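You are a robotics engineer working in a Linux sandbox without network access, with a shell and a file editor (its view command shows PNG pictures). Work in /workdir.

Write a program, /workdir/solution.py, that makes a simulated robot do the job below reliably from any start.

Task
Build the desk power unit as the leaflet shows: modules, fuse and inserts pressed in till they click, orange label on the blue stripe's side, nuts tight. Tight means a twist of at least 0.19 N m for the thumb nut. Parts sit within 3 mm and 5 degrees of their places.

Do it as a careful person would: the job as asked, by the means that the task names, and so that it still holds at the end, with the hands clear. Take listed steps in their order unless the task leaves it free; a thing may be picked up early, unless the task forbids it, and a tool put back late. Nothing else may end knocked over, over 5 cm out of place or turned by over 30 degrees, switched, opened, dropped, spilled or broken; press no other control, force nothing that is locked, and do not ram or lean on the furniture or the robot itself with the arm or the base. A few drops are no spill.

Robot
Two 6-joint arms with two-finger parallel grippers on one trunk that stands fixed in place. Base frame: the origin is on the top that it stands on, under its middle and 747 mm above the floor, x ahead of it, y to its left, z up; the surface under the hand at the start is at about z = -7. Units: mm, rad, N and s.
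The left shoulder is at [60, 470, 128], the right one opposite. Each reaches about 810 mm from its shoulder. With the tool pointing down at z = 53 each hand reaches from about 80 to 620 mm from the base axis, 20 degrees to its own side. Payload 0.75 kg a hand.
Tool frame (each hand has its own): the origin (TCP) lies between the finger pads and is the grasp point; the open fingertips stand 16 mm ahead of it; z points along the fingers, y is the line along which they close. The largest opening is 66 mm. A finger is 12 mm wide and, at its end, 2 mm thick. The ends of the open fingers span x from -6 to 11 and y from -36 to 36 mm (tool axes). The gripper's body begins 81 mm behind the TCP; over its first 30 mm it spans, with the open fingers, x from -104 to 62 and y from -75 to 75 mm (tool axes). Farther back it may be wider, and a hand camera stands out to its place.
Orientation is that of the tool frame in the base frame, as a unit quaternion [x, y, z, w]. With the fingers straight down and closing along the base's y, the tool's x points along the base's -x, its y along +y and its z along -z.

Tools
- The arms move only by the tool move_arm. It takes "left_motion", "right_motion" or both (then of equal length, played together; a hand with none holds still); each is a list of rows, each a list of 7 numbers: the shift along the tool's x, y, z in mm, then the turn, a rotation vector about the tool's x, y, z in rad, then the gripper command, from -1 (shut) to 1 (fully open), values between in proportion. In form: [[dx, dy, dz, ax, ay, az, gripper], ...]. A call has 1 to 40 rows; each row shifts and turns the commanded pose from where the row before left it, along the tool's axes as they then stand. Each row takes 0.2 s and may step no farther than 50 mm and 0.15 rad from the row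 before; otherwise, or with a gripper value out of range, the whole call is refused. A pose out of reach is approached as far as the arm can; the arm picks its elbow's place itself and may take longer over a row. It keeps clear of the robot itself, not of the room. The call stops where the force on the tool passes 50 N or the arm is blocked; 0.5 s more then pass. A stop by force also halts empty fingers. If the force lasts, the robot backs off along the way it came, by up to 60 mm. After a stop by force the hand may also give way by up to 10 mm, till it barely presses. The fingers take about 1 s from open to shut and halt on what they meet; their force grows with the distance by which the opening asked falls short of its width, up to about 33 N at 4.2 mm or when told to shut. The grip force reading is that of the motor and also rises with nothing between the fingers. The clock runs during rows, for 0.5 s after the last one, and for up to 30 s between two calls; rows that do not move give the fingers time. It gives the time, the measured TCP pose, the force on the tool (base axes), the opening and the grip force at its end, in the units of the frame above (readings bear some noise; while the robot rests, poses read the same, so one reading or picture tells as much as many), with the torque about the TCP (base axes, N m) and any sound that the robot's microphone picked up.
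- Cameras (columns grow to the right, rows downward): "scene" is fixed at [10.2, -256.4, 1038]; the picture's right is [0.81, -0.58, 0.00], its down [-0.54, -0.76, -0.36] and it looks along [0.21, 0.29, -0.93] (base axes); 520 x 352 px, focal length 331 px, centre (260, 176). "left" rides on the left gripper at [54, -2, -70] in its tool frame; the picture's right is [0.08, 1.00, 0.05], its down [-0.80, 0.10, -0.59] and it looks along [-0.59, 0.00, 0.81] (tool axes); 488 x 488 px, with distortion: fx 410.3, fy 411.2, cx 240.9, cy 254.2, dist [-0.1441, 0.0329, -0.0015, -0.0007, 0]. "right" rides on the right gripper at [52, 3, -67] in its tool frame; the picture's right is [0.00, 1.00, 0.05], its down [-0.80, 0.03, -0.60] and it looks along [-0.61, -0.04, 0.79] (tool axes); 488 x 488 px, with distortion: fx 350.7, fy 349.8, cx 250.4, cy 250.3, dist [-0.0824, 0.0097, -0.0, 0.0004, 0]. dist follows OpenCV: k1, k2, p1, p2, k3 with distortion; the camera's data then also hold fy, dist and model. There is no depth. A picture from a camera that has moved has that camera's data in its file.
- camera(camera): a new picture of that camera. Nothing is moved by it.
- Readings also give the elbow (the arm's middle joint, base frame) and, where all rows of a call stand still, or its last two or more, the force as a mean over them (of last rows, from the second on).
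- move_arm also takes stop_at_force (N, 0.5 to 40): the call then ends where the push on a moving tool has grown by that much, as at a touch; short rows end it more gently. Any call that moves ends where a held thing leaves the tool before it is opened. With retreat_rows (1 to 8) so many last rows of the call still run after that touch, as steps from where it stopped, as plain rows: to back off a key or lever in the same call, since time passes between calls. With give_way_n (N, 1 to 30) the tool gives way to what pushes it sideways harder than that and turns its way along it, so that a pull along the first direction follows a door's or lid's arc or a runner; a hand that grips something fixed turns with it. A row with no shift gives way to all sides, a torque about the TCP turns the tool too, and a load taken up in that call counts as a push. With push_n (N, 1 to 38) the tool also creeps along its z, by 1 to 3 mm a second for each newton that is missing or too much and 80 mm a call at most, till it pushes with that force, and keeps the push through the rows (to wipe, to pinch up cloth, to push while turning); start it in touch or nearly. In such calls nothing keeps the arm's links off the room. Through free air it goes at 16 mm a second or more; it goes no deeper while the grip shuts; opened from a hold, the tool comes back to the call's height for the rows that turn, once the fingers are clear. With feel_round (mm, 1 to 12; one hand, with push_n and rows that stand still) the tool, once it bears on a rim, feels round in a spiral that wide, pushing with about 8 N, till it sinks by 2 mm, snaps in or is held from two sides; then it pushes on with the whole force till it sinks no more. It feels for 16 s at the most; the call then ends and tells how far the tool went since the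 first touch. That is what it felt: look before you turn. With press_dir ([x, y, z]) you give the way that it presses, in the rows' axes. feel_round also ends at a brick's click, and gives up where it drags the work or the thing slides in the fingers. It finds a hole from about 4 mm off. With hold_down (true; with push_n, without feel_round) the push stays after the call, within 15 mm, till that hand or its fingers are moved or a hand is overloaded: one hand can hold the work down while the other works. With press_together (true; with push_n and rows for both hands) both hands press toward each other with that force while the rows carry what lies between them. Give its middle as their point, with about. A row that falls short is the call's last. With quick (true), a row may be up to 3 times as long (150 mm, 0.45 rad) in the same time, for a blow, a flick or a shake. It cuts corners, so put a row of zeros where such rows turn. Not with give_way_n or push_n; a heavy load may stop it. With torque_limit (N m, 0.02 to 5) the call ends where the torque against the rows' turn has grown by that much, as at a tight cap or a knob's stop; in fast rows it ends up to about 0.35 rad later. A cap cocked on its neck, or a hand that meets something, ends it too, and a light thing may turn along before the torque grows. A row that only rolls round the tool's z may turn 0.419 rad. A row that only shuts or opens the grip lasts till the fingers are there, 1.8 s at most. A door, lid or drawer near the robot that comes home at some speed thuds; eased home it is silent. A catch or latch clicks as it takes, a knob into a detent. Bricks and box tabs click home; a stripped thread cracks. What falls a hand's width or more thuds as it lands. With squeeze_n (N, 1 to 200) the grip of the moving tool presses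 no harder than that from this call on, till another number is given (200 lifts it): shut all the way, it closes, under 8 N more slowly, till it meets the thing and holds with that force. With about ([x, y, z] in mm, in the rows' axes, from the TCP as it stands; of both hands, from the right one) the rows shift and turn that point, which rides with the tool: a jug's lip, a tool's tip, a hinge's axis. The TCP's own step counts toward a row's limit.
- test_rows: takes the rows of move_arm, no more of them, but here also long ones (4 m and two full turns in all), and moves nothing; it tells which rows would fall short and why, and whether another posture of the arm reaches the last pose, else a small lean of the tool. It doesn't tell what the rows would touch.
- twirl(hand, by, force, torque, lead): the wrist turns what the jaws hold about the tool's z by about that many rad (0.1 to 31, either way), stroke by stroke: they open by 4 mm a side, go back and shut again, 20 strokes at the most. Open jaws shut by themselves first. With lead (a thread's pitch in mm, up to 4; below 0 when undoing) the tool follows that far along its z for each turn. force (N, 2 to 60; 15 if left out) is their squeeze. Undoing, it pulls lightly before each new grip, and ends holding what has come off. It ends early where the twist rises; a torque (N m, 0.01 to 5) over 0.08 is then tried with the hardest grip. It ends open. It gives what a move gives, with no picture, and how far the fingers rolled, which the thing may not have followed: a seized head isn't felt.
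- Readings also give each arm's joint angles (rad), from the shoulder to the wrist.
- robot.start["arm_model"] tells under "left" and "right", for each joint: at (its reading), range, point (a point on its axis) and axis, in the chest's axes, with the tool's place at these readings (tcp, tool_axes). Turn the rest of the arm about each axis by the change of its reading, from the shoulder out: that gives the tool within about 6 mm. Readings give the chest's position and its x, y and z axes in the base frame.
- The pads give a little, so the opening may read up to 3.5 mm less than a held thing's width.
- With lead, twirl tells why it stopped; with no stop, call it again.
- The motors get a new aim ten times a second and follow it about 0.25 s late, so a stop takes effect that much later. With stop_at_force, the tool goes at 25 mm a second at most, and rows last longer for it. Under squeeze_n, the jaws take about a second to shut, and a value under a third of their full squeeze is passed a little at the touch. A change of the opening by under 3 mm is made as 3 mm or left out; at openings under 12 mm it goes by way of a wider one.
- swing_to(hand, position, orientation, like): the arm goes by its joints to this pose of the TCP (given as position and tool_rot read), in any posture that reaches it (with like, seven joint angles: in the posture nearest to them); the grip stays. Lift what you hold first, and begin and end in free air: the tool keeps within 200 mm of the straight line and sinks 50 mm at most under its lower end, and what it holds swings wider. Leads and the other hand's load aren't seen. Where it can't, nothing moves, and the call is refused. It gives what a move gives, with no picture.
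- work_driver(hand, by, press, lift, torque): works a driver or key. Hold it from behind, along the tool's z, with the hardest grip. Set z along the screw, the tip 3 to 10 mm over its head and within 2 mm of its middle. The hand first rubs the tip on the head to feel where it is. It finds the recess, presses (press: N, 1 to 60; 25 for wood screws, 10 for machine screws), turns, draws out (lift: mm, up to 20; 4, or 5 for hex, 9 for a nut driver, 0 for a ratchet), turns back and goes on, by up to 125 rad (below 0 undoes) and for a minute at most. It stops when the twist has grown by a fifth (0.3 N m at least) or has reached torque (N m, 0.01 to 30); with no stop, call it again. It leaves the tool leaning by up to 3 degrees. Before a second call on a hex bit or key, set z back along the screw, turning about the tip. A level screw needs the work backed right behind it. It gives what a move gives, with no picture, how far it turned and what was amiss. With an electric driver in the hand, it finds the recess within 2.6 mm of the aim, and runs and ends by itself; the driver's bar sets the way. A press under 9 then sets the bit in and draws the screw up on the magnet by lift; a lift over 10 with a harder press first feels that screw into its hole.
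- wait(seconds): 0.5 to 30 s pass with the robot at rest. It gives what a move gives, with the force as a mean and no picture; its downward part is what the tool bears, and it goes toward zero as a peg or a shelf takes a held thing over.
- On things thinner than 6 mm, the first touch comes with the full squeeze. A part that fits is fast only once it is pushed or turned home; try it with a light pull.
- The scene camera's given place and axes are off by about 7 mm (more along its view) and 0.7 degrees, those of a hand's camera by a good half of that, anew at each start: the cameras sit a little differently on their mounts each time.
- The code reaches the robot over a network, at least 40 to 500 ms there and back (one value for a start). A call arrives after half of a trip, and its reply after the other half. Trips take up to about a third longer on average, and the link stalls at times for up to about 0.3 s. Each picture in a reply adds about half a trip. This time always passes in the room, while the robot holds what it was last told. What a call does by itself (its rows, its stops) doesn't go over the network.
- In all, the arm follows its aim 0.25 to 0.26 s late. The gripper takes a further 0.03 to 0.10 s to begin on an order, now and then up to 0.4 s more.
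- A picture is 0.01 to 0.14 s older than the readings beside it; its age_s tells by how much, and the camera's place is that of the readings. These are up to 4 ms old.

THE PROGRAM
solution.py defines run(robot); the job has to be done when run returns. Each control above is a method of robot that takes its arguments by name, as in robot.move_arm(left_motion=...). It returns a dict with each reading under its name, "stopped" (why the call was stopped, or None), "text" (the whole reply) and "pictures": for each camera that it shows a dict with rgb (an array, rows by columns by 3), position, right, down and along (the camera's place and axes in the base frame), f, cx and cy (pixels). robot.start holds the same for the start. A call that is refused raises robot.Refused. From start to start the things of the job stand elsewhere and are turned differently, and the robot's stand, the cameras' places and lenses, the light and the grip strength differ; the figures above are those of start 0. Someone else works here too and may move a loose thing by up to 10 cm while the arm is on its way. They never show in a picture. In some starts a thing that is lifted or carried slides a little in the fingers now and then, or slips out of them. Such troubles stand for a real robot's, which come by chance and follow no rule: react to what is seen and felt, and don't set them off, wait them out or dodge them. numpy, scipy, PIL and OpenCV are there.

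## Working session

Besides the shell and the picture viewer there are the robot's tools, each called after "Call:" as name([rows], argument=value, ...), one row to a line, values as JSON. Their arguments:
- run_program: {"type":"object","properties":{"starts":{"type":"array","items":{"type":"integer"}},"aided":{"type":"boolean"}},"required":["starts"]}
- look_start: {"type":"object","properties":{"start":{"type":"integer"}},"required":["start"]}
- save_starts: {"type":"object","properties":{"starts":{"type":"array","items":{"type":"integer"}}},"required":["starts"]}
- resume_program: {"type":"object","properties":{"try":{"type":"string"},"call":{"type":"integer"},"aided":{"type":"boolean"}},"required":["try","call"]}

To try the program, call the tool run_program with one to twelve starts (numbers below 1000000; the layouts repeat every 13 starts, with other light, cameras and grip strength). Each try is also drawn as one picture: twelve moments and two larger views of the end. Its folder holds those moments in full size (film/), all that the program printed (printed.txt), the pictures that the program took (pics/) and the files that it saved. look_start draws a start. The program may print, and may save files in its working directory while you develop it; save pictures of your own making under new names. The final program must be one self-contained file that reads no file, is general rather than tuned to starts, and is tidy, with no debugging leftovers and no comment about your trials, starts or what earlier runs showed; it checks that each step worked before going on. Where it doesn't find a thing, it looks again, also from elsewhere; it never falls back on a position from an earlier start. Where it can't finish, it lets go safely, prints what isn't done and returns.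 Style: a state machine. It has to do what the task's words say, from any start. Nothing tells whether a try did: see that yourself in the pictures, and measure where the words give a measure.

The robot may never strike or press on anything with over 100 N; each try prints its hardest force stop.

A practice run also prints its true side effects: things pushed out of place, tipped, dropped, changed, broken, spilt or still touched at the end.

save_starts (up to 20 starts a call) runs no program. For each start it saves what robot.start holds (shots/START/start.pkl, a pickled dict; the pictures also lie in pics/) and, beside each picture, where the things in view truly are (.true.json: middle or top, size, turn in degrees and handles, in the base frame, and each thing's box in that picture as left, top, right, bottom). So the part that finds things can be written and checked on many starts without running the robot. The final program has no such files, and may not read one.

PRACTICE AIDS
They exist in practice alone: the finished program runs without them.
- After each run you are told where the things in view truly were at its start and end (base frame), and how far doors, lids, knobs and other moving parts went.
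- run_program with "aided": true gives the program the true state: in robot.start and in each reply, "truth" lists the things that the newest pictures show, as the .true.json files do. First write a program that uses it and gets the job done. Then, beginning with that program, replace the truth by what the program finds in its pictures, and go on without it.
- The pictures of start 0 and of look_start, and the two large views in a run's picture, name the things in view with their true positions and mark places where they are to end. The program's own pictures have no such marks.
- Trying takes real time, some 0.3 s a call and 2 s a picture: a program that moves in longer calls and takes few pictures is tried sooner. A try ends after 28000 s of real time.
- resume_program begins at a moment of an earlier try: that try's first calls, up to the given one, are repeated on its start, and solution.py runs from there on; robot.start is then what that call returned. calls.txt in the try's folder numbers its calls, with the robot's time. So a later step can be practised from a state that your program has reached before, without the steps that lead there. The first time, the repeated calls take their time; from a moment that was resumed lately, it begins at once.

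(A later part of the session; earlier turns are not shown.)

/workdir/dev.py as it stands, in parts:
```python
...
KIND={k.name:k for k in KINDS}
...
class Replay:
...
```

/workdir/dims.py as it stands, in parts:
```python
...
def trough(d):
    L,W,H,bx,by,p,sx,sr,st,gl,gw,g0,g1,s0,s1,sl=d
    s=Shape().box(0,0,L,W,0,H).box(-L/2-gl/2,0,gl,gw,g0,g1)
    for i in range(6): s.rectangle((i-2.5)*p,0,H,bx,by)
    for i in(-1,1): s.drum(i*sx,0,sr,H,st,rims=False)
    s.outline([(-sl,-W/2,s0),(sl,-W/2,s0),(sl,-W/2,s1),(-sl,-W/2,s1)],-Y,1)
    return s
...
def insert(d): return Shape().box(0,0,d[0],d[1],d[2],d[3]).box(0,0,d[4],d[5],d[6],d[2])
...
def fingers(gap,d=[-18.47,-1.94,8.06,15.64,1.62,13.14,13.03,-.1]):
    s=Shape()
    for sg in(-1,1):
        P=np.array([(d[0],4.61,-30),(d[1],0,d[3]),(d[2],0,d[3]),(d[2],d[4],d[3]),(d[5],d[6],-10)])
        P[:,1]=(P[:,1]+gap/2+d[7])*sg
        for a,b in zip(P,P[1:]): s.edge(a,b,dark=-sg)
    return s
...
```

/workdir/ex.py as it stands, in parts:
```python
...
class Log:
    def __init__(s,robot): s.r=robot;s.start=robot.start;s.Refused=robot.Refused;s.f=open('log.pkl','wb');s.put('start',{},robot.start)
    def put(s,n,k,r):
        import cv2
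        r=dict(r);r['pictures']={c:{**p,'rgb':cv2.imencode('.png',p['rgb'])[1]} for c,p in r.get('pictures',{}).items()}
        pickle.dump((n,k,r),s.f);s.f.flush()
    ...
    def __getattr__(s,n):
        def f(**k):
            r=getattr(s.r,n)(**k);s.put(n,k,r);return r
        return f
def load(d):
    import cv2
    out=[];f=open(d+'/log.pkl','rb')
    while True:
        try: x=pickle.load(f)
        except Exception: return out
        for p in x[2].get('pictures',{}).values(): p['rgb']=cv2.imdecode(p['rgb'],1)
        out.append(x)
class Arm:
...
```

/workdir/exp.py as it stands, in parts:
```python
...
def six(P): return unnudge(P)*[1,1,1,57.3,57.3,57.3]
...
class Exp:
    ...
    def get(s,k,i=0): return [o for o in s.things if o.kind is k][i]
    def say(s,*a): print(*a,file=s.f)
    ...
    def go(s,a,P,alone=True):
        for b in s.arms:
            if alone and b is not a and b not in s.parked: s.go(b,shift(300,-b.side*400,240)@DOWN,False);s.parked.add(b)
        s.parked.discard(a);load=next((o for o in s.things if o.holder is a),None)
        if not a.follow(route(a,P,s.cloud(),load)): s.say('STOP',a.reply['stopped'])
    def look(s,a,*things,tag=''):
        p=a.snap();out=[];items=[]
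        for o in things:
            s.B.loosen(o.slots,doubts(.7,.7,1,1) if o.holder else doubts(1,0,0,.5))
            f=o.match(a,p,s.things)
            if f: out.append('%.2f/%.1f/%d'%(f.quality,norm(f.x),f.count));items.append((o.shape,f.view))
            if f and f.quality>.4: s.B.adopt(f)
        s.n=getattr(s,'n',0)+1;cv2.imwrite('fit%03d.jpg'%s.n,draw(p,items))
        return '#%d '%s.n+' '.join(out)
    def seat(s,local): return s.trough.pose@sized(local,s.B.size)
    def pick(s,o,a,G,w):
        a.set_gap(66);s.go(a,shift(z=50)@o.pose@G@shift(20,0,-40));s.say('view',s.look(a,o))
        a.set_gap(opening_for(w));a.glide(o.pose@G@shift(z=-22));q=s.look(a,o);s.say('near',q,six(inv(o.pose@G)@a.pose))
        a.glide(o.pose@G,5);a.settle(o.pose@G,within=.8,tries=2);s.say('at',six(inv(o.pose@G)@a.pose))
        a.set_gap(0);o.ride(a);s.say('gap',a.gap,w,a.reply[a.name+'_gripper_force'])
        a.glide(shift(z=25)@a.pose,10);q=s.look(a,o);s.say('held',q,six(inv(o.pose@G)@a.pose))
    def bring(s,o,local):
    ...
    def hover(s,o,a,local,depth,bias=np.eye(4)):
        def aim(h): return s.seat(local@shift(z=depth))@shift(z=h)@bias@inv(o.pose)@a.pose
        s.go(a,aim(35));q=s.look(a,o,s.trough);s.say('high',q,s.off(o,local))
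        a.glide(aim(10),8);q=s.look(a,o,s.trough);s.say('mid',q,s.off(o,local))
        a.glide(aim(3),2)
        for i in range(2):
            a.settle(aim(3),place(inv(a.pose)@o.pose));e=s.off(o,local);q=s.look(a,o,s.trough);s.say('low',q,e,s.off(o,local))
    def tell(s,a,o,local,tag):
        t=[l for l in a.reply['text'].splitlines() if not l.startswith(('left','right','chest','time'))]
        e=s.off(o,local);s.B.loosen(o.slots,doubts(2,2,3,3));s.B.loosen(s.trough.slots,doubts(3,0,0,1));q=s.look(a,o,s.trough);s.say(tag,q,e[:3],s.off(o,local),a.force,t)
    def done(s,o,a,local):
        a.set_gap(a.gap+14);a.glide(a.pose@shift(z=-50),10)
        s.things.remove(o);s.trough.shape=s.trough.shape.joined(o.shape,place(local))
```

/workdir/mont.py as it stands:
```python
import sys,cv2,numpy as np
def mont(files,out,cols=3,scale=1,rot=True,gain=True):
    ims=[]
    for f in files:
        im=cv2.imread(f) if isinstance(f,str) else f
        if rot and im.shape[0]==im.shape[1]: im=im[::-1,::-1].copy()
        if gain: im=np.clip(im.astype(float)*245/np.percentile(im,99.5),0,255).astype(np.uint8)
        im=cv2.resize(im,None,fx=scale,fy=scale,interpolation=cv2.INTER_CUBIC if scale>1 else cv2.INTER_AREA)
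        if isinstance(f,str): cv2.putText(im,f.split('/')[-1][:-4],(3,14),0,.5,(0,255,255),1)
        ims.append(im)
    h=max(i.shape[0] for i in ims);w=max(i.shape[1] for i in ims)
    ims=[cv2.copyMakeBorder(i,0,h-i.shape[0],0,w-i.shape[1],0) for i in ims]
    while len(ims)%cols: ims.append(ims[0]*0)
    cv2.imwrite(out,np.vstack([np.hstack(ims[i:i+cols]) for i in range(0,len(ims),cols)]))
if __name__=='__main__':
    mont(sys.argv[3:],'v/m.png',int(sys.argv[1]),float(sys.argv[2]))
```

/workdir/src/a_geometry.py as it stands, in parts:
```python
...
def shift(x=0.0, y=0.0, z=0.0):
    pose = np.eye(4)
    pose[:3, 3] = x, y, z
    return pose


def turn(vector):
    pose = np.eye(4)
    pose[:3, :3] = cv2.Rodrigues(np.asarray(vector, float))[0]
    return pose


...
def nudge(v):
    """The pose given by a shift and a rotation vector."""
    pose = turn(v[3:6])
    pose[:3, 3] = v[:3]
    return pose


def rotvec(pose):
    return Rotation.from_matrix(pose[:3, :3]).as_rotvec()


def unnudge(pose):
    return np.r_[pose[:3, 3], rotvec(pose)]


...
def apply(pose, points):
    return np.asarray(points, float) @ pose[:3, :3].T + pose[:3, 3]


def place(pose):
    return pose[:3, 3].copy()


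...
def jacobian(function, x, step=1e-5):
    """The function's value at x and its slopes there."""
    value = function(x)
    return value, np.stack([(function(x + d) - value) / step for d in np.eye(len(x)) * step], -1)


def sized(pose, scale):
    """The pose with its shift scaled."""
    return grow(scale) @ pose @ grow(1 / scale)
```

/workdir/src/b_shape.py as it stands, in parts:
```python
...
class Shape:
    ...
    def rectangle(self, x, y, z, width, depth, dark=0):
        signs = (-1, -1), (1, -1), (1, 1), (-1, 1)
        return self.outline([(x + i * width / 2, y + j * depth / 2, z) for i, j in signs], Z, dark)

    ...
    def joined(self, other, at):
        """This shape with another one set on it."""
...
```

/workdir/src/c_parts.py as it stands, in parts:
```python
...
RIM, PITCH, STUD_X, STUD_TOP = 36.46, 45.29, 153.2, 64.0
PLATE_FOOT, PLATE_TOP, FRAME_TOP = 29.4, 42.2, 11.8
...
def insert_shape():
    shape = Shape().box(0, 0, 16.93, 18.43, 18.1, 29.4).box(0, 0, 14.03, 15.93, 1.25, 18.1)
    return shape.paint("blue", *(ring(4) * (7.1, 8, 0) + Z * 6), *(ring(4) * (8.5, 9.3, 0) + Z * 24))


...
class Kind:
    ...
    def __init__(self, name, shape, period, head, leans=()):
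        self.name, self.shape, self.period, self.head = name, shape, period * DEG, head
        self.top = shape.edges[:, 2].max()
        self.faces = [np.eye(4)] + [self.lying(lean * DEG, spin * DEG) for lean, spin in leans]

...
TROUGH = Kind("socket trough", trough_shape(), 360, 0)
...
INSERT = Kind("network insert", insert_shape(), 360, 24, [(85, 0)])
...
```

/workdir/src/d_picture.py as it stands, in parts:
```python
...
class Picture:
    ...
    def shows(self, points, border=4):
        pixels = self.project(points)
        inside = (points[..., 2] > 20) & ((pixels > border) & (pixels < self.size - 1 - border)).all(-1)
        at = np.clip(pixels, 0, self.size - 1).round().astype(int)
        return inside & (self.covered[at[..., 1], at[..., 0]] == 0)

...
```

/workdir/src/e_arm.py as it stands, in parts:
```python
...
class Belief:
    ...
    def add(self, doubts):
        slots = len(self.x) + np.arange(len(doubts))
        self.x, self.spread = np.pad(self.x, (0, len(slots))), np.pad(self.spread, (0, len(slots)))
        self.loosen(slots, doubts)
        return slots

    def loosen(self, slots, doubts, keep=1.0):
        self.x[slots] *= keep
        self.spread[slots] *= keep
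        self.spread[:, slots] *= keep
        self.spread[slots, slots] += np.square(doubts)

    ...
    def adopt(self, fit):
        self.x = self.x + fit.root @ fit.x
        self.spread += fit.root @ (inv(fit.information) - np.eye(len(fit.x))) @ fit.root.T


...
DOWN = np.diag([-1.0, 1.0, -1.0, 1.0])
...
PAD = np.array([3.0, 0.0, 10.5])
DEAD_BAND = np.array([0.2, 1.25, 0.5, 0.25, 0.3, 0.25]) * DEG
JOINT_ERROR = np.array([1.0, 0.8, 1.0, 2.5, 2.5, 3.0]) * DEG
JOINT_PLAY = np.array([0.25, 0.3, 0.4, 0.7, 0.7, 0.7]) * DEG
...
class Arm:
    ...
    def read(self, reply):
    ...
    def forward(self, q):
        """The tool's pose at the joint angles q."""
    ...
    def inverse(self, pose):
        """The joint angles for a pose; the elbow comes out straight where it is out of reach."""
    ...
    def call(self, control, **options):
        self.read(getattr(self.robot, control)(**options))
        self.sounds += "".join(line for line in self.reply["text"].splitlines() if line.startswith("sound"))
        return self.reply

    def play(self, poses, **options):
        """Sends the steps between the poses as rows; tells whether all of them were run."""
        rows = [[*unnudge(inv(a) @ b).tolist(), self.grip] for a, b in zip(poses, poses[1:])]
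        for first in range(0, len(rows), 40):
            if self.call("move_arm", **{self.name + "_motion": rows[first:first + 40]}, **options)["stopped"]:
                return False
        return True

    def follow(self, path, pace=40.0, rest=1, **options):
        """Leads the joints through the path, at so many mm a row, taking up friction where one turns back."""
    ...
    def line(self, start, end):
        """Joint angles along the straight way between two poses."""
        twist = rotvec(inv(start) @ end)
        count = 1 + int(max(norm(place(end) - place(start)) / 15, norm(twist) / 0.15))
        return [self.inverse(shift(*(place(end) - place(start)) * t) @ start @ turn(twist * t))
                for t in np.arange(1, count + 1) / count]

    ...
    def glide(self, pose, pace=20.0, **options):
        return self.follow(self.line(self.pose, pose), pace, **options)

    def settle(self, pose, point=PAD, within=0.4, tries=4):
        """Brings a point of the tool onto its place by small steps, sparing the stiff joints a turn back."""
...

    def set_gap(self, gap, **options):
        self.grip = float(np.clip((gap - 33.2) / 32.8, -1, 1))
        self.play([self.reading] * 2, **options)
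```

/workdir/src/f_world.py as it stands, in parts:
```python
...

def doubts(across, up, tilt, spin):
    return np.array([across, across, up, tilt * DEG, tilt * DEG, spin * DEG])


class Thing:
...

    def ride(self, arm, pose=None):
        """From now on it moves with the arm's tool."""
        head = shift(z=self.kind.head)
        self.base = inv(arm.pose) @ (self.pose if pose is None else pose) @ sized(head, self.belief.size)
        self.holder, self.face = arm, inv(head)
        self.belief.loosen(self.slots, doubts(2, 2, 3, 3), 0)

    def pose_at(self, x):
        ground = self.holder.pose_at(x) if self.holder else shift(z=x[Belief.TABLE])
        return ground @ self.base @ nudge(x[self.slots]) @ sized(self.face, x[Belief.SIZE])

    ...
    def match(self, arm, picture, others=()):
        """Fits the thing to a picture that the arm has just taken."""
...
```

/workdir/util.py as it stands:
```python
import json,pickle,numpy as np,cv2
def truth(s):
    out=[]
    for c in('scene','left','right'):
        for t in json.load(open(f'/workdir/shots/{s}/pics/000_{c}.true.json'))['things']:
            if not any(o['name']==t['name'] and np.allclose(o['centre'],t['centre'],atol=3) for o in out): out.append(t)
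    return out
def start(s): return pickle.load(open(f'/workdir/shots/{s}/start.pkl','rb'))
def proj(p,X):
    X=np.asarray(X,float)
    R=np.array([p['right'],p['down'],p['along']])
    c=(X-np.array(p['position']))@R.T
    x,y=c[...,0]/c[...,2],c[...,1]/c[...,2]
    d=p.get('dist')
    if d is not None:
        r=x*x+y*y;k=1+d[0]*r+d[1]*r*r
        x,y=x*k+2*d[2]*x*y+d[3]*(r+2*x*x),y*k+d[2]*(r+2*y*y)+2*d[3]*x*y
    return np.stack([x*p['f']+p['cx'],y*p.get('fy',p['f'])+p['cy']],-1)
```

View /workdir/v/m.png

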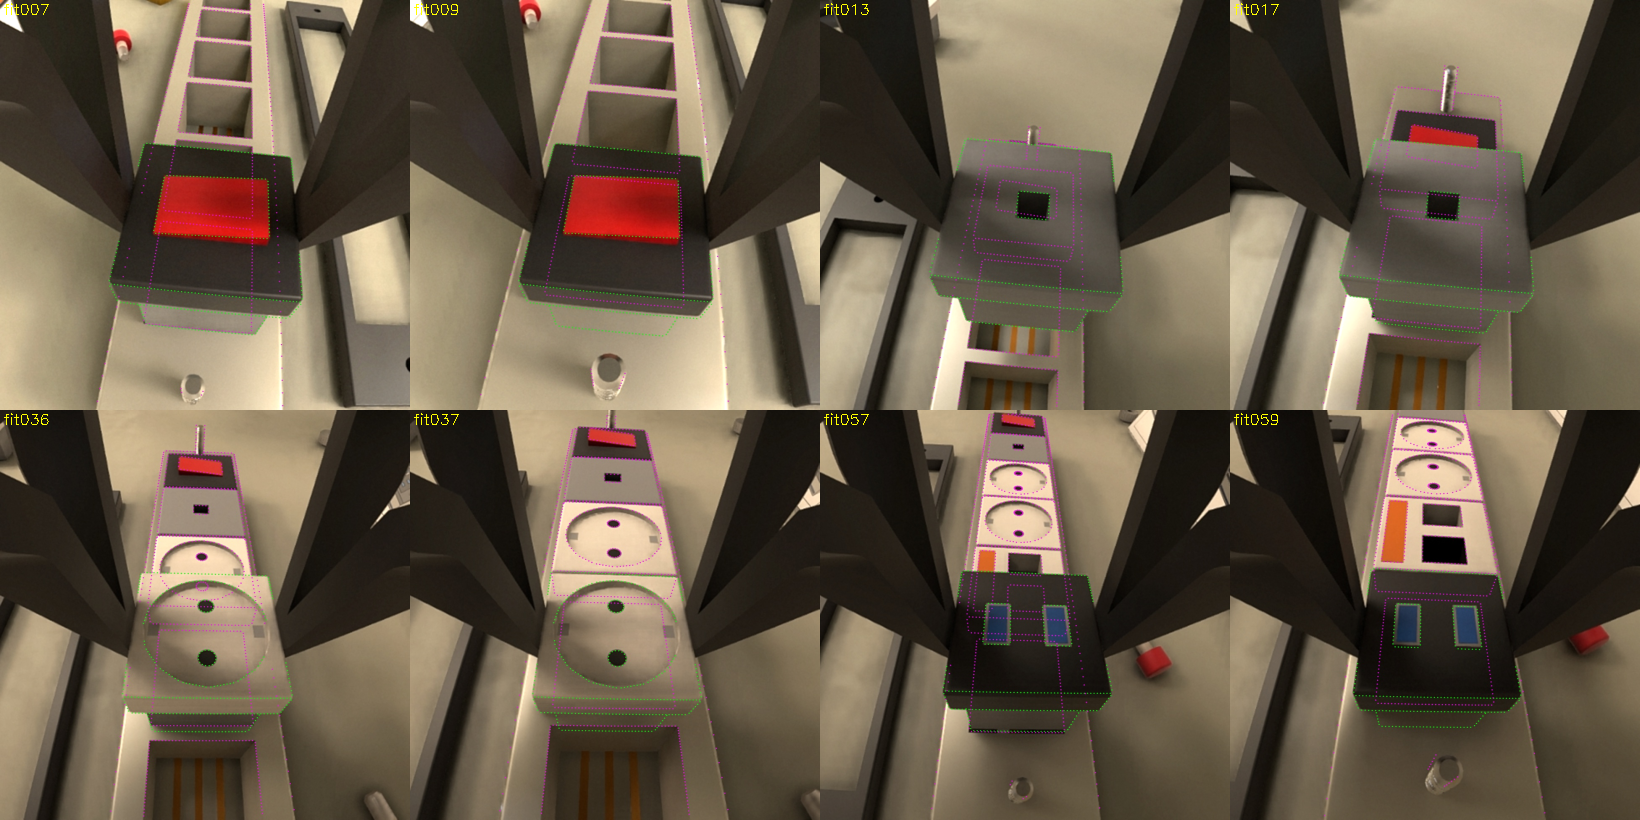

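```bash
cd /workdir; cat > /tmp/a.py <<'E'
import sys;sys.path.insert(0,'/workdir')
from dev import *
for d in('runs/011_start1','runs/009_start0','runs/009_start2'):
  R=Replay(d);a=Arm(R,Belief(),'right');cmd=a.reading.copy();A=[];T=[]
  for n,k,r in R.L:
    if n=='move_arm' and 'right_motion' in k:
        for row in k['right_motion']: cmd=cmd@nudge(np.array(row[:6]))
        a.read(r);P=a.forward(a.angles)
        _,J=jacobian(lambda q:np.r_[(place(a.forward(q))-place(P))/1000,rotvec(a.forward(q)@inv(P))],a.angles)
        A.append(a.inverse(cmd)-a.angles);T.append(J.T@np.r_[r['right_contact_force'],r['right_ft_torque']])
  A=np.diff(A,axis=0)[-34:];T=np.diff(T,axis=0)[-34:]
  print(len(A),(A*T).sum(0)/(A*A).sum(0),(T*T).sum(0)/(A*T).sum(0),T.std(0))
E
python3 /tmp/a.py; tail -3 runs/013_start0/calls.txt
```

```text
34 [   0.52  -78.55 -163.2   -12.89  -27.85   -5.1 ] [24958.12  -206.55  -532.24  -148.61 -1857.14   -13.9 ] [0.35 1.65 2.1  0.14 1.3  0.03]
34 [-41.48 -10.93 -32.83   6.16  -8.19  -4.36] [ -1182.02  -1431.68  -6370.52    466.44 -16298.19    -49.2 ] [0.34 0.74 1.64 0.14 1.07 0.03]
34 [ -62.32   38.42 -105.4    -1.72   -8.44   -1.33] [  -689.26    603.31  -2023.19  -1342.84 -14291.82   -169.72] [0.34 0.86 1.9  0.13 1.19 0.04]
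194 319.4 s camera
195 321.8 s move_arm
196 324.4 s move_arm
```

```bash
cd /workdir; python3 - <<'E'
p='src/e_arm.py';s=open(p).read()
s=s.replace('''        self.sounds += "".join(line for line in self.reply["text"].splitlines() if line.startswith("sound"))
''','''        self.sounds += str(self.reply.get("heard") or "")
        if "is now the measured one" in self.reply["text"]:
            self.way = np.zeros(6)
''')
s=s.replace('''    def set_gap(self''','''    def flex(self, force, point=PAD):
        """How far the joints' aims must lie beyond them for a point of the tool to push with this force."""
        _, levers = jacobian(lambda q: apply(self.forward(q), point) / 1000, self.joints)
        return force @ levers / STIFFNESS

    def set_gap(self''')
s=s.replace('JOINT_ERROR =','STIFFNESS = np.array([43.0, 265.0, 227.0, 10.4, 37.0, 10.4])\nJOINT_ERROR =')
open(p,'w').write(s)
p='exp.py';s=open(p).read()
s+='''    def save(s):
        f,r=s.f,s.robot;s.f=s.robot=None
        for a in s.arms: a.robot=None
        for o in s.things: o.kind=o.kind.name
        pickle.dump(s,open('state%d.pkl'%r.count,'wb'));s.f=f;s.wake(r);s.say('SAVED',r.count)
    def wake(s,r):
        s.robot=r
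        for a in s.arms: a.robot=r
        for o in s.things: o.kind=KIND[o.kind]
def resume(robot,path):
    s=pickle.load(open('/workdir/runs/'+path,'rb'));s.f=open('out.txt','w',buffering=1);s.wake(Log(robot));s.robot.count=int(path.split('state')[1][:-4])
    for a in s.arms: a.read(robot.start)
    return s
'''
open(p,'w').write(s)
p='ex.py';s=open(p).read()
s=s.replace("s.f=open('log.pkl','wb');","s.f=open('log.pkl','wb');s.count=0;").replace("s.put(n,k,r);return r","s.put(n,k,r);s.count+=1;return r")
open(p,'w').write(s)
E
cat > solution.py <<'E'
import sys; sys.path.insert(0,'/workdir')
from exp import *
def run(robot):
    now=robot.start;print(list(now));robot.start=util.start(0)
    s=Exp(robot,0);s.robot.count=196
    for a in s.arms: a.read(now)
    for i,k in enumerate((SWITCH,FUSE_MODULE,SOCKET,SOCKET,DATA,CHARGER)):
        o=s.get(k);s.things.remove(o);s.trough.shape=s.trough.shape.joined(o.shape,np.array([(i-2.5)*PITCH,0,RIM-PLATE_FOOT]))
    s.B.x[:2]=-7,1;s.B.spread[0,0]=4;s.B.spread[1,1]=.004**2
    s.parked.add(s.arms[0]);a=s.arms[1];a.grip=.8;s.say(s.look(a,s.trough));a.glide(shift(z=50)@a.pose);s.say(s.look(a,s.trough));s.save()
    a.set_gap(0)
    for lean,dF,n in((0,5,9),(-40,1.5,6)):
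        tip=(3,0,15.6);P=s.seat(shift(2.5*PITCH,0,51))@turn(Z*np.pi)@turn(Y*lean*DEG)@DOWN@shift(-3,0,-15.6)
        a.glide(shift(z=20)@P);a.glide(shift(z=3)@P,4);a.settle(shift(z=3)@P);a.glide(shift(z=-1)@P,1)
        q0=a.angles;p0=apply(a.reading,tip);c=0
        for i in range(n):
            d=a.flex(-Z*dF,tip);c=c+d;a.follow([a.joints+d],1.5,rest=2)
            s.say(dF*(i+1),c/DEG,(a.angles-q0)/DEG,apply(a.reading,tip)-p0,a.force,a.reply['right_ft_torque'],a.reply.get('heard'),a.reply['stopped'])
            if a.force[2]>38: break
        a.follow([a.joints-c],3);a.glide(shift(z=30)@P)
    o=s.get(INSERT);home=shift(1.5*PITCH-10.68,3.19,RIM-PLATE_FOOT+PLATE_TOP-18.1)
    a,local=s.bring(o,home);s.hover(o,a,local,18.1);s.save()
    for i in range(4):
        a.glide(shift(z=-4)@a.pose,1);s.tell(a,o,local,'down')
E
```

```text
(no output)
```

Call:
resume_program(try="013_start0", call=196, aided=true)

```text
start 0: the program ran to its end; ended at 440 s after 65 calls; force stops 1, the hardest at 50 N; side effects: unit jack0 is still touched; picture: runs/014_start0/film.png
truly, at the start (base frame, mm): socket trough middle [366.0, -21.0, 25.0], turned -91.0 degrees; cover frame middle [276.0, -41.0, -1.0], turned -90.0 degrees; switch module middle [433.0, 171.0, 16.0], turned -51.0 degrees; fuse module middle [340.0, 400.0, 15.0], turned 49.0 degrees; socket module middle [239.0, 330.0, 15.0], turned 171.0 degrees; socket module middle [141.0, -7.0, 15.0], turned 27.0 degrees; data module middle [155.0, 222.0, 15.0], turned -85.0 degrees; charger module middle [95.0, -87.0, 15.0], turned -168.0 degrees; fuse carrier middle [443.0, -106.0, 2.0], turned -71.0 degrees; network insert middle [250.0, -279.0, 2.0], turned 4.0 degrees; network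 insert middle [454.0, -342.0, 2.0], turned -122.0 degrees; thumb nut middle [532.0, 267.0, 0.0], turned -74.0 degrees; thumb nut middle [73.0, -252.0, 0.0], turned -60.0 degrees; parts holder middle [412.0, -261.0, 1.0], turned -124.0 degrees; leaflet middle [616.0, 27.0, 121.0], turned -90.0 degrees
truly, at the end (base frame, mm): socket trough middle [367.0, -22.0, 25.0], turned -91.0 degrees; cover frame middle [276.0, -41.0, -1.0], turned -90.0 degrees; switch module middle [369.0, 87.0, 26.0], turned -91.0 degrees; fuse module middle [369.0, 42.0, 24.0], turned 89.0 degrees; socket module middle [368.0, -3.0, 24.0], turned -91.0 degrees; socket module middle [367.0, -48.0, 24.0], turned 89.0 degrees; data module middle [366.0, -94.0, 24.0], turned -91.0 degrees; charger module middle [365.0, -139.0, 24.0], turned 89.0 degrees; network insert middle [371.0, -79.0, 60.0], turned -91.0 degrees; network insert middle [454.0, -342.0, 2.0], turned -122.0 degrees; thumb nut middle [532.0, 267.0, 0.0], turned -74.0 degrees; thumb nut middle [73.0, -252.0, 0.0], turned -60.0 degrees; parts holder middle [412.0, -261.0, 1.0], turned -124.0 degrees; leaflet middle [616.0, 27.0, 121.0], turned -90.0 degrees; two-way radio middle [599.0, 486.0, 79.0], turned -41.0 degrees
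['stopped', 'text', 'time', 'left_position', 'left_tool_rot', 'left_contact_force', 'left_ft_torque', 'left_finger_gap', 'left_gripper_force', 'left_joint angles', 'left_elbow', 'right_position', 'right_tool_rot', 'right_contact_force', 'right_ft_torque', 'right_finger_gap', 'right_gripper_force', 'right_joint angles', 'right_elbow', "right joints allow a turn about the tool's z of", 'chest position', 'chest axes', 'stops so far', 'truth', 'pictures', 'arm_model']
```

```bash
cd /workdir; cat > o.sh <<'E'
cat $(ls -d /workdir/runs/${1}* | tail -1)/out.txt | sed 's/  */ /g; s/\[ /[/g; s/ \]/]/g'
E
sh o.sh
```

```text
#1 0.78/1.1/689
#2 0.85/0.5/566
SAVED 199
5 [0. 0.48 0.34 0.05 -0.02 0.] [-0.15 -0.01 0.08 0.25 -0.21 -0.25] [0.48 -0.03 -0.31] [0.2 0.24 12.93] [-0.04, 0.04, -0.05] None None
10 [0. 0.97 0.69 0.07 -0.03 -0.] [-0.15 -0. 0.09 0.25 -0.22 -0.25] [0.48 -0.03 -0.41] [2.26 2.69 19.11] [-0.3, 0.27, -0.08] None None
15 [0. 1.45 1.03 0.09 -0.04 -0.] [-0.15 -0.04 0.33 0.25 -0.43 -0.25] [0.08 -0.43 -1.31] [-0.59 0.01 19.4] [-0.23, -0.08, 0.02] snap None
20 [0. 1.93 1.38 0.12 -0.05 -0.] [-0.15 -0.03 0.34 0.25 -0.44 -0.25] [0.08 -0.43 -1.41] [2.62 3.07 28.57] [-0.5, 0.2, 0.0] None None
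25 [0. 2.42 1.72 0.14 -0.07 -0.] [-0.14 -0.03 0.37 0.25 -0.47 -0.24] [-0.02 -0.43 -1.51] [4.85 5.27 33.66] [-0.45, 0.25, -0.01] None None
30 [0. 2.9 2.07 0.17 -0.08 -0.] [-0.13 -0.02 0.34 0.24 -0.46 -0.23] [-0.02 -0.33 -1.51] [0.43 1.04 39.87] [-0.33, 0.14, -0.04] None None
1.5 [0. 0.14 0.12 -0.7 -0.04 0.] [0.18 -0.02 -0.24 -0.97 0.01 0.7] [-0.09 0.1 0.04] [-7.55 -3.67 14.19] [0.11, -0.03, -0.22] None None
3.0 [0. 0.28 0.23 -1.39 -0.07 0.] [0.12 0.03 -0.22 -0.74 0.08 0.02] [-0.09 0.12 -0.04] [-5.1 -2.09 16.05] [0.13, 0.19, 0.02] None None
4.5 [0. 0.42 0.35 -2.09 -0.1 0.] [0.2 -0.01 -0.24 -1.02 0.01 -0.02] [-0.16 0.09 -0.06] [-1.55 0.98 16.79] [0.17, 0.21, -0.08] None None
6.0 [0. 0.56 0.47 -2.78 -0.14 0.] [0.22 0.02 -0.33 -1.26 0.08 -0.19] [-0.15 0.16 -0.07] [-3.84 0.2 18.92] [0.25, 0.23, -0.04] None None
7.5 [0. 0.7 0.59 -3.47 -0.17 0.] [0.48 -0.11 -0.36 -2.07 -0.26 0.13] [-0.26 0.16 -0.12] [-0.71 4.31 19.74] [0.31, 0.12, -0.08] None None
9.0 [0. 0.84 0.7 -4.15 -0.19 0.] [0.58 -0.16 -0.36 -2.32 -0.41 -0.29] [-0.3 0.23 -0.14] [-0.73 4.09 21.54] [0.31, 0.29, 0.04] None None
PLAN network insert right lean 40 cost 7.8 0 None 1.5s
view #3 0.77/1.4/48
near #4 0.76/1.2/56 [-0.12 0.84 -22.2 0.01 -1.15 -0.31]
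at [0.1 -0.84 -0.58 0.12 -0.27 0.05]
gap 17.7 18.431101636227133 32.6
held #5 0.77/0.5/41 [0.01 -0.02 -1.19 0.18 -0.62 0.35]
high #6 0.74/0.5/41 0.87/0.9/425 [-2.01 -1.53 48.09 -0.7 -0.1 -0.5]
mid #7 0.73/0.2/41 0.86/0.5/399 [-0.99 0.58 30.42 -0.01 -0.02 0.35]
low #8 0.79/1.9/42 0.86/0.3/384 [0.05 0.01 20.02 0. 0.13 0.07] [1.1 0.28 20.72 0.68 -1.32 -0.85]
low #9 0.81/1.0/45 0.86/0.3/389 [0.62 -0.02 20.35 0.2 -0.12 -0.21] [1.22 -0.08 21.04 0.42 -0.88 -0.04]
SAVED 253
down #10 0.83/1.5/43 0.86/0.3/390 [-0.1 1.72 21.15] [1.19 0.75 19.88 -0.7 -4.56 0.05] [-3.3 -2.3 6.] ['stops so far: 1, the hardest at 50 N']
down #11 0.76/0.6/45 0.86/0.3/390 [0.18 1.09 19.68] [1.18 0.84 20.19 -1.51 -6. 0.2] [-4.2 -3.6 10.3] ['stops so far: 1, the hardest at 50 N']
down #12 0.73/0.5/45 0.86/0.3/376 [0.5 0.94 20.16] [1.24 0.83 20.79 -2. -6.76 0.18] [-4.8 -8.9 16.3] ['stops so far: 1, the hardest at 50 N']
down #13 0.78/0.8/46 0.85/0.6/374 [0.19 1.42 20.39] [1.57 0.95 21.78 -2.17 -8.28 0.25] [-8.5 -10.9 20.5] ['stops so far: 1, the hardest at 50 N']
```

```bash
cd /workdir; cat > crop.py <<'E'
# crop.py COLS SIZE(px of 488) OUT files : centre crops around the finger tips
import sys,cv2
from mont import mont
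ims=[]
for f in sys.argv[4:]:
    im=cv2.imread(f);k=im.shape[0]/488;r=int(int(sys.argv[2])*k/2);u,v=int(248*k),int(215*k)
    im=cv2.resize(im[v-r:v+r,u-r:u+r],(int(sys.argv[3]),)*2,interpolation=cv2.INTER_CUBIC)[::-1,::-1].copy();cv2.putText(im,f.split('/')[-1][:-4],(3,14),0,.5,(0,255,255),1);ims.append(im)
mont(ims,'v/m.png',int(sys.argv[1]),1,rot=False)
E
ls runs/014_start0/pics | tail -22 | grep png | xargs; python3 mont.py 3 0.5 runs/014_start0/fit00{4,5,9}.jpg; cp v/m.png v/n.png; python3 crop.py 3 200 500 runs/014_start0/fit0{07,09,13}.jpg
```

```text
269_right.png 272_right.png 279_right.png 281_right.png 283_right.png 289_right.png 295_right.png 297_right.png 299_right.png 301_right.png 303_right.png
```

View /workdir/v/n.png

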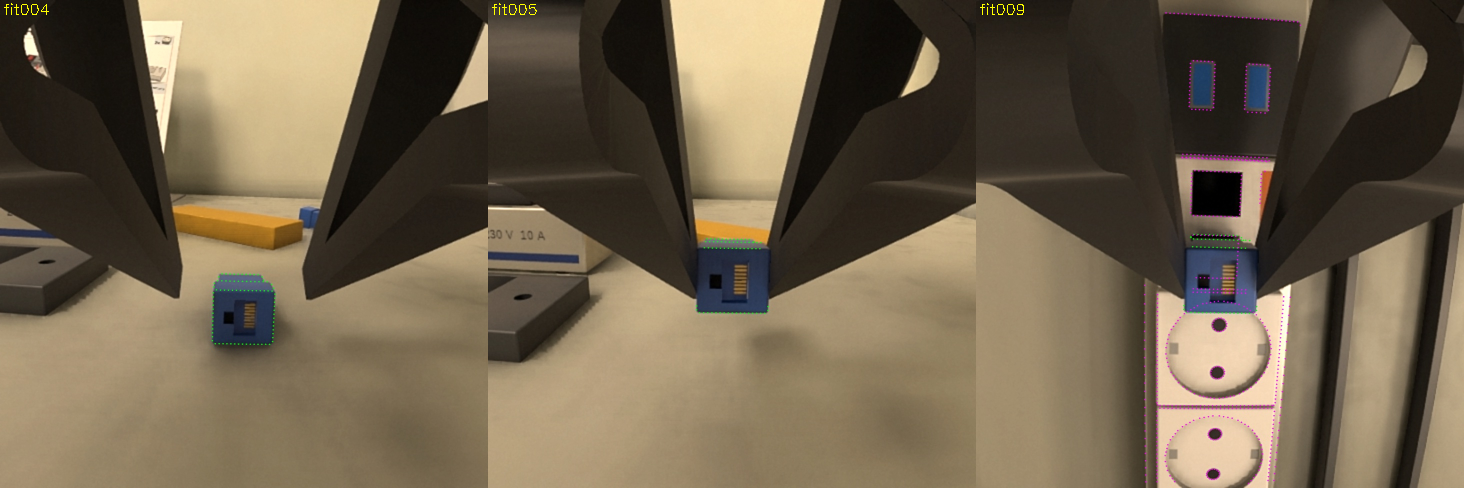

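View /workdir/v/m.png

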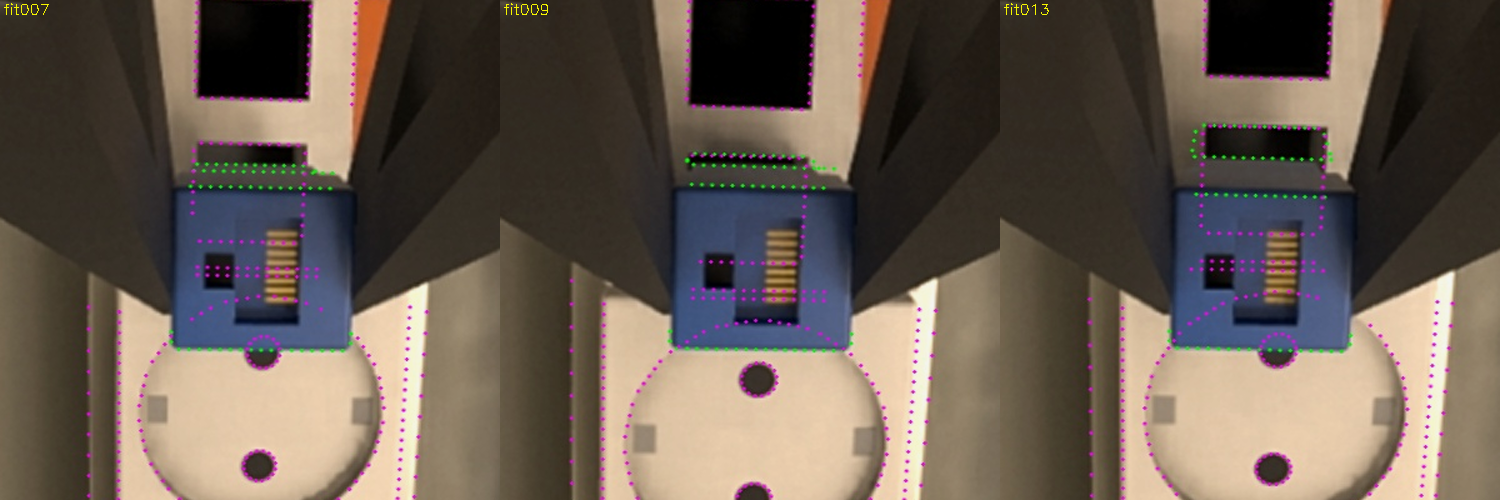

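```bash
cd /workdir
python3 - <<'E'
p='src/f_world.py';s=open(p).read()
a=s.index('    def ride(');b=s.index('    def pose_at')
s=s[:a]+'''    def ride(self, arm, grasp):
        """From now on it moves with the arm's tool, squared up between the fingers."""
        pad = shift(*PAD)
        off = unnudge(inv(arm.pose @ pad) @ self.pose @ grasp @ pad)
        self.holder, self.base = arm, pad @ nudge(off * SLIP)
        self.face = sized(inv(grasp @ pad), 1 / self.belief.size)
        self.belief.loosen(self.slots, np.array([1.5, 0.4, 1.5, 0.8 * DEG, 1.5 * DEG, 0.8 * DEG]), 0)

'''+s[b:]
s=s.replace('def doubts(','SLIP = np.array([1, 0, 1, 0, 1, 0])\n\n\ndef doubts(').replace('\n\n\nSLIP','\n\nSLIP')
s+='''
    def track(self, arm, picture, others=()):
        """Brings the thing's pose up to date from a picture, also if it has slid a little; tells how well it shows."""
        belief = self.belief
        loose = doubts(4, 4, 7, 7) * (SLIP + 0.1) if self.holder else doubts(5, 0, 0, 250 / max(self.kind.length, 30))
        belief.loosen(self.slots, loose / 40)
        fit, spread = self.match(arm, picture, others), belief.spread.copy()
        belief.loosen(self.slots, loose)
        slid = self.match(arm, picture, others)
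        if fit and slid.merit > fit.merit + 0.06:
            fit = slid
        else:
            belief.spread = spread
        if fit and fit.quality > 0.4:
            belief.adopt(fit)
        return fit
'''
open(p,'w').write(s)
p='src/c_parts.py';s=open(p).read()
s=s.replace('''1.25, 18.1)
''','''1.25, 18.1)
    shape.rectangle(0, -0.4, 29.4, 11, 6.6).rectangle(0, 4.5, 29.4, 3.7, 3, 1)
''')
s=s.replace("self.top = shape.edges[:, 2].max()","self.top, self.length = shape.edges[:, 2].max(), np.ptp(shape.edges[:, 0])")
open(p,'w').write(s)
p='exp.py';s=open(p).read()
s=s.replace('''            s.B.loosen(o.slots,doubts(.7,.7,1,1) if o.holder else doubts(1,0,0,.5))
            f=o.match(a,p,s.things)''','''            f=o.track(a,p,s.things)''').replace('''            if f and f.quality>.4: s.B.adopt(f)
''','').replace('o.ride(a)','o.ride(a,G)').replace("s.B.loosen(o.slots,doubts(2,2,3,3));s.B.loosen(s.trough.slots,doubts(3,0,0,1));","").replace("'chest','time'","'chest','time','stops so'")
s=s.replace("for o in s.things: o.kind=KIND[o.kind]","for o in s.things:\n            o.kind=KIND[o.kind]\n            if o.kind is not TROUGH: o.shape=o.kind.shape")
open(p,'w').write(s)
E
cat > solution.py <<'E'
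import sys; sys.path.insert(0,'/workdir')
from exp import *
def run(robot):
    s=resume(robot,'014_start0/state199.pkl')
    o=s.get(INSERT);home=shift(1.5*PITCH-10.68,3.19,RIM-PLATE_FOOT+PLATE_TOP-18.1)
    a,local=s.bring(o,home);s.hover(o,a,local,18.1);s.save()
    mouth=local@shift(z=18.1)
    def aim(*v): return s.seat(mouth)@shift(*v)@inv(o.pose)@a.pose
    for b in((0,0),(.8,0),(-.8,0),(0,.8),(0,-.8),(1.6,0),(0,-1.6),(-1.5,1.5)):
        foot=place(inv(a.pose)@o.pose);a.settle(aim(*b,2.5),foot);s.look(a,o,s.trough);tr=[s.off(o,mouth)[:3]]
        for i in range(6):
            z=s.off(o,mouth)[2]
            if z<-4: break
            a.glide(aim(*b,z-1.3),.5,rest=0);tr.append(s.off(o,mouth)[:3])
        s.say(b,*[t.round(1) for t in tr])
        if s.off(o,mouth)[2]>-3:
            a.play([a.reading]*4,push_n=5,feel_round=3,press_dir=(inv(a.pose)[:3,:3]@-Z).tolist());s.tell(a,o,mouth,'   feel')
        a.glide(aim(0,0,5),3);s.say('   out',s.look(a,o,s.trough),s.B.x[o.slots]*[1,1,1,57,57,57])
E
head -3 runs/014_start0/calls.txt; tail -1 runs/014_start0/calls.txt
```

```text
1 1.1 s move_arm
2 3.9 s move_arm
3 6.5 s move_arm
261 439.6 s camera
```

Call:
resume_program(try="014_start0", call=199, aided=true)

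```text
start 0: the program ran to its end; ended at 633 s after 138 calls; force stops 0; side effects: unit jack0 is still touched; picture: runs/015_start0/film.png
truly, at the start (base frame, mm): socket trough middle [366.0, -21.0, 25.0], turned -91.0 degrees; cover frame middle [276.0, -41.0, -1.0], turned -90.0 degrees; switch module middle [433.0, 171.0, 16.0], turned -51.0 degrees; fuse module middle [340.0, 400.0, 15.0], turned 49.0 degrees; socket module middle [239.0, 330.0, 15.0], turned 171.0 degrees; socket module middle [141.0, -7.0, 15.0], turned 27.0 degrees; data module middle [155.0, 222.0, 15.0], turned -85.0 degrees; charger module middle [95.0, -87.0, 15.0], turned -168.0 degrees; fuse carrier middle [443.0, -106.0, 2.0], turned -71.0 degrees; network insert middle [250.0, -279.0, 2.0], turned 4.0 degrees; network insert middle [454.0, -342.0, 2.0], turned -122.0 degrees; thumb nut middle [532.0, 267.0, 0.0], turned -74.0 degrees; thumb nut middle [73.0, -252.0, 0.0], turned -60.0 degrees; parts holder middle [412.0, -261.0, 1.0], turned -124.0 degrees; leaflet middle [616.0, 27.0, 121.0], turned -90.0 degrees
truly, at the end (base frame, mm): socket trough middle [361.0, -30.0, 25.0], turned -93.0 degrees; cover frame middle [276.0, -41.0, -1.0], turned -90.0 degrees; switch module middle [366.0, 78.0, 26.0], turned -93.0 degrees; fuse module middle [364.0, 33.0, 24.0], turned 87.0 degrees; socket module middle [362.0, -12.0, 24.0], turned -93.0 degrees; socket module middle [360.0, -57.0, 24.0], turned 87.0 degrees; data module middle [358.0, -102.0, 24.0], turned -93.0 degrees; charger module middle [356.0, -147.0, 26.0], turned 87.0 degrees; fuse carrier middle [443.0, -106.0, 2.0], turned -71.0 degrees; network insert middle [362.0, -94.0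, 70.0], turned -93.0 degrees; network insert middle [454.0, -342.0, 2.0], turned -122.0 degrees; thumb nut middle [532.0, 267.0, 0.0], turned -74.0 degrees; thumb nut middle [73.0, -252.0, 0.0], turned -60.0 degrees; leaflet middle [616.0, 27.0, 121.0], turned -90.0 degrees; two-way radio middle [599.0, 486.0, 79.0], turned -41.0 degrees
```

```bash
cd /workdir; sh o.sh | cut -c1-260
```

```text
PLAN network insert right lean 40 cost 7.8 0 None 1.5s
view #3 0.77/1.1/65
near #4 0.77/1.3/78 [1.01 -2.19 -19.52 0.24 -0.68 -0.41]
at [-0.28 0.37 0.42 0.48 -0.12 -0.47]
gap 17.7 18.431101636227133 33.2
held #5 0.75/0.6/71 [-0.39 -0.08 -0.01 0.1 -0.26 -0.2]
high #6 0.77/0.7/70 0.87/1.0/430 [-1.84 -3.88 47.34 -0.83 -0.17 0.13]
mid #7 0.77/0.4/70 0.84/0.3/397 [-0.74 1.41 30.04 0.12 0.11 -0.29]
low #8 0.77/0.3/71 0.82/0.9/397 [0.17 -0.31 21.04 -0.73 0.66 -0.02] [-0.08 -0.56 21.03 -0.73 0.74 0.1]
low #9 0.76/0.2/71 0.82/0.4/398 [-0.39 0.57 20.3 -0.71 1.31 0.] [-0.25 0.32 20.15 -0.8 1.3 -0.06]
SAVED 226
(0, 0) [0.1 0.5 2.4] [0.8 1.3 1.3] [-1. 0.1 1.3] [-0.8 0. 0.9] [0.2 -0.2 0.1] [0.2 -0.1 0.1] [0.1 -0. 0.1]
 feel #11 0.84/0.2/64 0.78/0.6/401 [0.03 1.1 -14.72] [0.01 0.13 -14.96 0.17 0.81 -0.29] [-1.82 -3.33 7.11] ['the right tool went since the first touch: [0.3, -0.3, -15.2]', 'stopped in row 3 (right hand): it sank and bears again, or is held from two sides; the
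 out #12 0.74/0.2/71 0.83/0.7/387 [-0.15 0.06 0.24 -0.24 -0.05 0.26]
(0.8, 0) [0.7 -0.1 1.5] [0.7 0.3 1.3] [0.6 0.2 1.2] [1. 0.4 0.6] [0.6 -0.3 0.2] [0.9 0.1 -2.9] [0.4 0.1 -2.6]
 feel #14 0.82/0.3/64 0.79/3.3/401 [3.59 -1.33 -14.69] [0.23 0.03 -14.87 1.46 2.1 -0.96] [0.92 -0.15 7.35] ['the right tool went since the first touch: [-3.2, -3.9, -0.5]']
 out #15 0.79/0.5/64 0.79/1.9/382 [-0.13 0.06 0.2 -0.26 0.04 0.19]
(-0.8, 0) [1.4 -0.2 4.] [-1.4 -0.5 3.] [-0.9 -0.7 3.1] [-1.1 -0.3 3.] [-1.2 -0.2 2.9] [-1.3 0.2 3.1] [-1.6 0.5 3.2]
 feel #17 0.81/0.5/64 0.81/1.1/388 [3.08 0.08 -7.38] [0.16 -0.56 -9.41 0.15 4.26 0.11] [-0.01 0.42 7.12] ['the right tool went since the first touch: [-0.6, -4.8, -10.8]', 'stopped in row 3 (right hand): it sank and bears again, or is held from two sides; the 
 out #18 0.75/0.2/72 0.85/0.9/381 [-0.12 -0. 0.21 -0.07 0.55 0.28]
(0, 0.8) [0.2 0.8 2.7] [-0.8 0.6 2.9] [-0.1 1.3 1.5] [-0.3 1.4 1.4] [0.1 0.4 0.6] [0. 0.6 0.5] [-0. 0.6 0.5]
 feel #20 0.85/0.3/64 0.77/0.9/403 [1.22 -0.08 -14.47] [0.3 -0.15 -14.7 0.45 1.29 -0.99] [-0.78 -1.89 7.28] ['the right tool went since the first touch: [-1.5, -1.8, -15.5]', 'stopped in row 3 (right hand): it sank and bears again, or is held from two sides; t
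 out #21 0.81/1.2/62 0.83/0.9/390 [-0.57 -0.1 2.27 -0.06 8.72 0.18]
(0, -0.8) [-2. 0.2 3.9] [1.9 -2. 1.1] [-0.6 -0.9 1.3] [-0.6 0.3 -0.3] [0.6 -0.2 -1.3] [-0. -0.6 -1.4] [-0.8 -0.2 -1.5]
 feel #23 0.78/0.4/62 0.81/0.9/382 [-2.65 -0.68 -6.04] [-3.62 -0.53 -5.76 0.15 -0.7 -0.1] [-0.59 -1.73 7.73] ['the right tool went since the first touch: [-0.2, 3.0, -4.3]', 'stopped in row 3 (right hand): it sank and bears again, or is held from two sides; th
 out #24 0.75/0.6/60 0.83/1.3/373 [-0.92 -0.04 3.42 0.4 11.89 0.01]
(1.6, 0) [2. -0.5 3.1] [2.4 -0.6 2.] [-0. -0.6 2.4] [1.6 1.8 2.4] [1.7 0. 0.5] [1.7 -0.2 -0.8] [1.5 -0.2 -0.9]
 feel #26 0.67/1.2/60 0.78/1.2/414 [4.87 1.42 -0.22] [4.99 0.98 -0.63 -0.57 -1.96 -0.85] [-2.92 0.66 7.9] ['the right tool went since the first touch: [1.7, -3.3, 0.9]']
 out #27 0.74/0.6/50 0.78/1.2/434 [-0.59 -0.03 2.66 0.92 9.29 -0.29]
(0, -1.6) [0.4 -2.2 2.7] [-0. 0. 1.9] [-1.3 -2.7 1.1] [0.1 -1.1 0.3] [0.9 -2.2 -0.6] [-0.7 -1.2 -1.3] [-0.1 -0.8 -2.3]
 feel #29 0.76/1.3/58 0.82/1.0/386 [1.09 0.24 -2.24] [-0.62 -0.1 -6.47 -0.7 1.22 1.44] [-1.36 0.24 7.55] ['the right tool went since the first touch: [1.2, -1.2, -0.1]']
 out #30 0.75/0.4/49 0.80/0.7/423 [-2.46 -0.18 6.72 0.63 9.64 0.49]
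(-1.5, 1.5) [-1.3 1. 2.7] [-1.8 -0.3 1.1] [-1.3 2.1 0.2] [-1.4 2.4 -1.1] [-2.1 1.3 -1.3] [-1.5 1.2 -4.] [-0.5 2.1 -4.8]
 out #32 0.75/0.2/49 0.80/0.6/384 [-2.58 -0.21 6.9 0.61 9.65 0.57]
```

```bash
cd /workdir
cat >> exp.py <<'E'
def _press(s,a,point,most=42):
    c=0;a.sounds='';tr=[]
    for F in(14,8,8,7,6,6):
        F=min(F,most+2-a.force[2]);d=a.flex(-Z*F,point);c=c+d;ok=a.follow([a.joints+d],3,rest=3);tr.append(a.force.round())
        if not ok: c=0
        if a.sounds or a.force[2]>most or not ok: break
    s.say('press',*tr,a.sounds,a.reply['stopped'] or '');a.follow([a.joints-c],10)
def _enter(s,o,a,mouth,deep):
    def aim(*v): return s.seat(mouth)@shift(*v)@inv(o.pose)@a.pose
    for i in range(4):
        a.glide(shift(z=-5-s.off(o,mouth)[2])@a.pose,1.2);s.say('down',s.off(o,mouth))
        if s.off(o,mouth)[2]>-2:
            a.play([a.reading]*3,push_n=5,feel_round=3,press_dir=(inv(a.pose)[:3,:3]@-Z).tolist());s.tell(a,o,mouth,'   feel')
        if s.off(o,mouth)[2]<-2:
            if s.off(o,mouth)[2]>2-deep: a.glide(aim(0,0,-deep),3);s.tell(a,o,mouth,'   in')
            if s.off(o,mouth)[2]<-deep*.6: return
        a.glide(aim(0,0,6),3);s.look(a,o,s.trough);a.glide(aim(0,0,2.5),2);a.settle(aim(0,0,2),place(inv(a.pose)@o.pose))
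def _tap(s,a,top,gap):
    P=s.seat(shift(*top))@DOWN@shift(-3,0,-15.6);a.set_gap(gap);s.go(a,shift(z=18)@P);s.look(a,s.trough);P=s.seat(shift(*top))@DOWN@shift(-3,0,-15.6)
    a.glide(shift(z=9)@P,4);a.settle(shift(z=9)@P,within=.8);a.glide(shift(z=1)@P,2);s.press(a,(3,0,15.6));s.say('tip',apply(inv(P)@a.pose,(0,0,0)));a.glide(shift(z=40)@P)
Exp.press=_press;Exp.enter=_enter;Exp.tap=_tap
E
cat > solution.py <<'E'
import sys; sys.path.insert(0,'/workdir')
from exp import *
def run(robot):
    s=resume(robot,'015_start0/state226.pkl');top=RIM-PLATE_FOOT+PLATE_TOP
    for k,x,y,d in((INSERT,1.5*PITCH-10.68,3.19,18.1),(INSERT,1.5*PITCH+10.68,3.19,18.1),(CARRIER,-1.5*PITCH,0,18.5)):
        o=s.get(k);home=shift(x,y,top-d)
        if o.holder: a,local=o.holder,home
        else: a,local=s.bring(o,home);s.hover(o,a,local,d)
        s.enter(o,a,local@shift(z=d),13);s.done(o,a,home);s.tap(a,(x,y,top-d+k.top),9)
        if 50<x<60: s.tap(a,(2.5*PITCH,0,top),36)
    s.save()
    o=s.get(FRAME);a,local=s.bring(o,shift(z=RIM));mouth=local@shift(z=STUD_TOP-RIM)
    def aim(*v): return s.seat(mouth)@shift(*v)@inv(o.pose)@a.pose
    s.go(a,aim(0,0,20));s.say(s.look(a,o,s.trough),s.off(o,mouth),six(inv(o.pose)@a.pose),local[0,0])
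    b=[x for x in s.arms if x is not a][0];e=np.sign(apply(inv(s.trough.pose),b.shoulder)[0])
    s.go(b,s.seat(shift(e*STUD_X,0,STUD_TOP+70))@turn(Z*np.pi*(e<0))@turn(Y*30*DEG)@DOWN,False);b.set_gap(66)
    s.say(s.look(b,s.trough,o),s.off(o,mouth));s.save()
    a.glide(aim(0,0,4),3)
    for i in range(2):
        s.say(s.look(a,o,s.trough),s.off(o,mouth));s.say(s.look(b,s.trough,o),s.off(o,mouth));a.settle(aim(0,0,3));s.say(s.off(o,mouth))
    for i in range(3):
        a.glide(shift(z=-4)@a.pose,1);s.tell(a,o,mouth,'down');s.say(s.look(b,s.trough,o),s.off(o,mouth))
E
```

```text
(no output)
```

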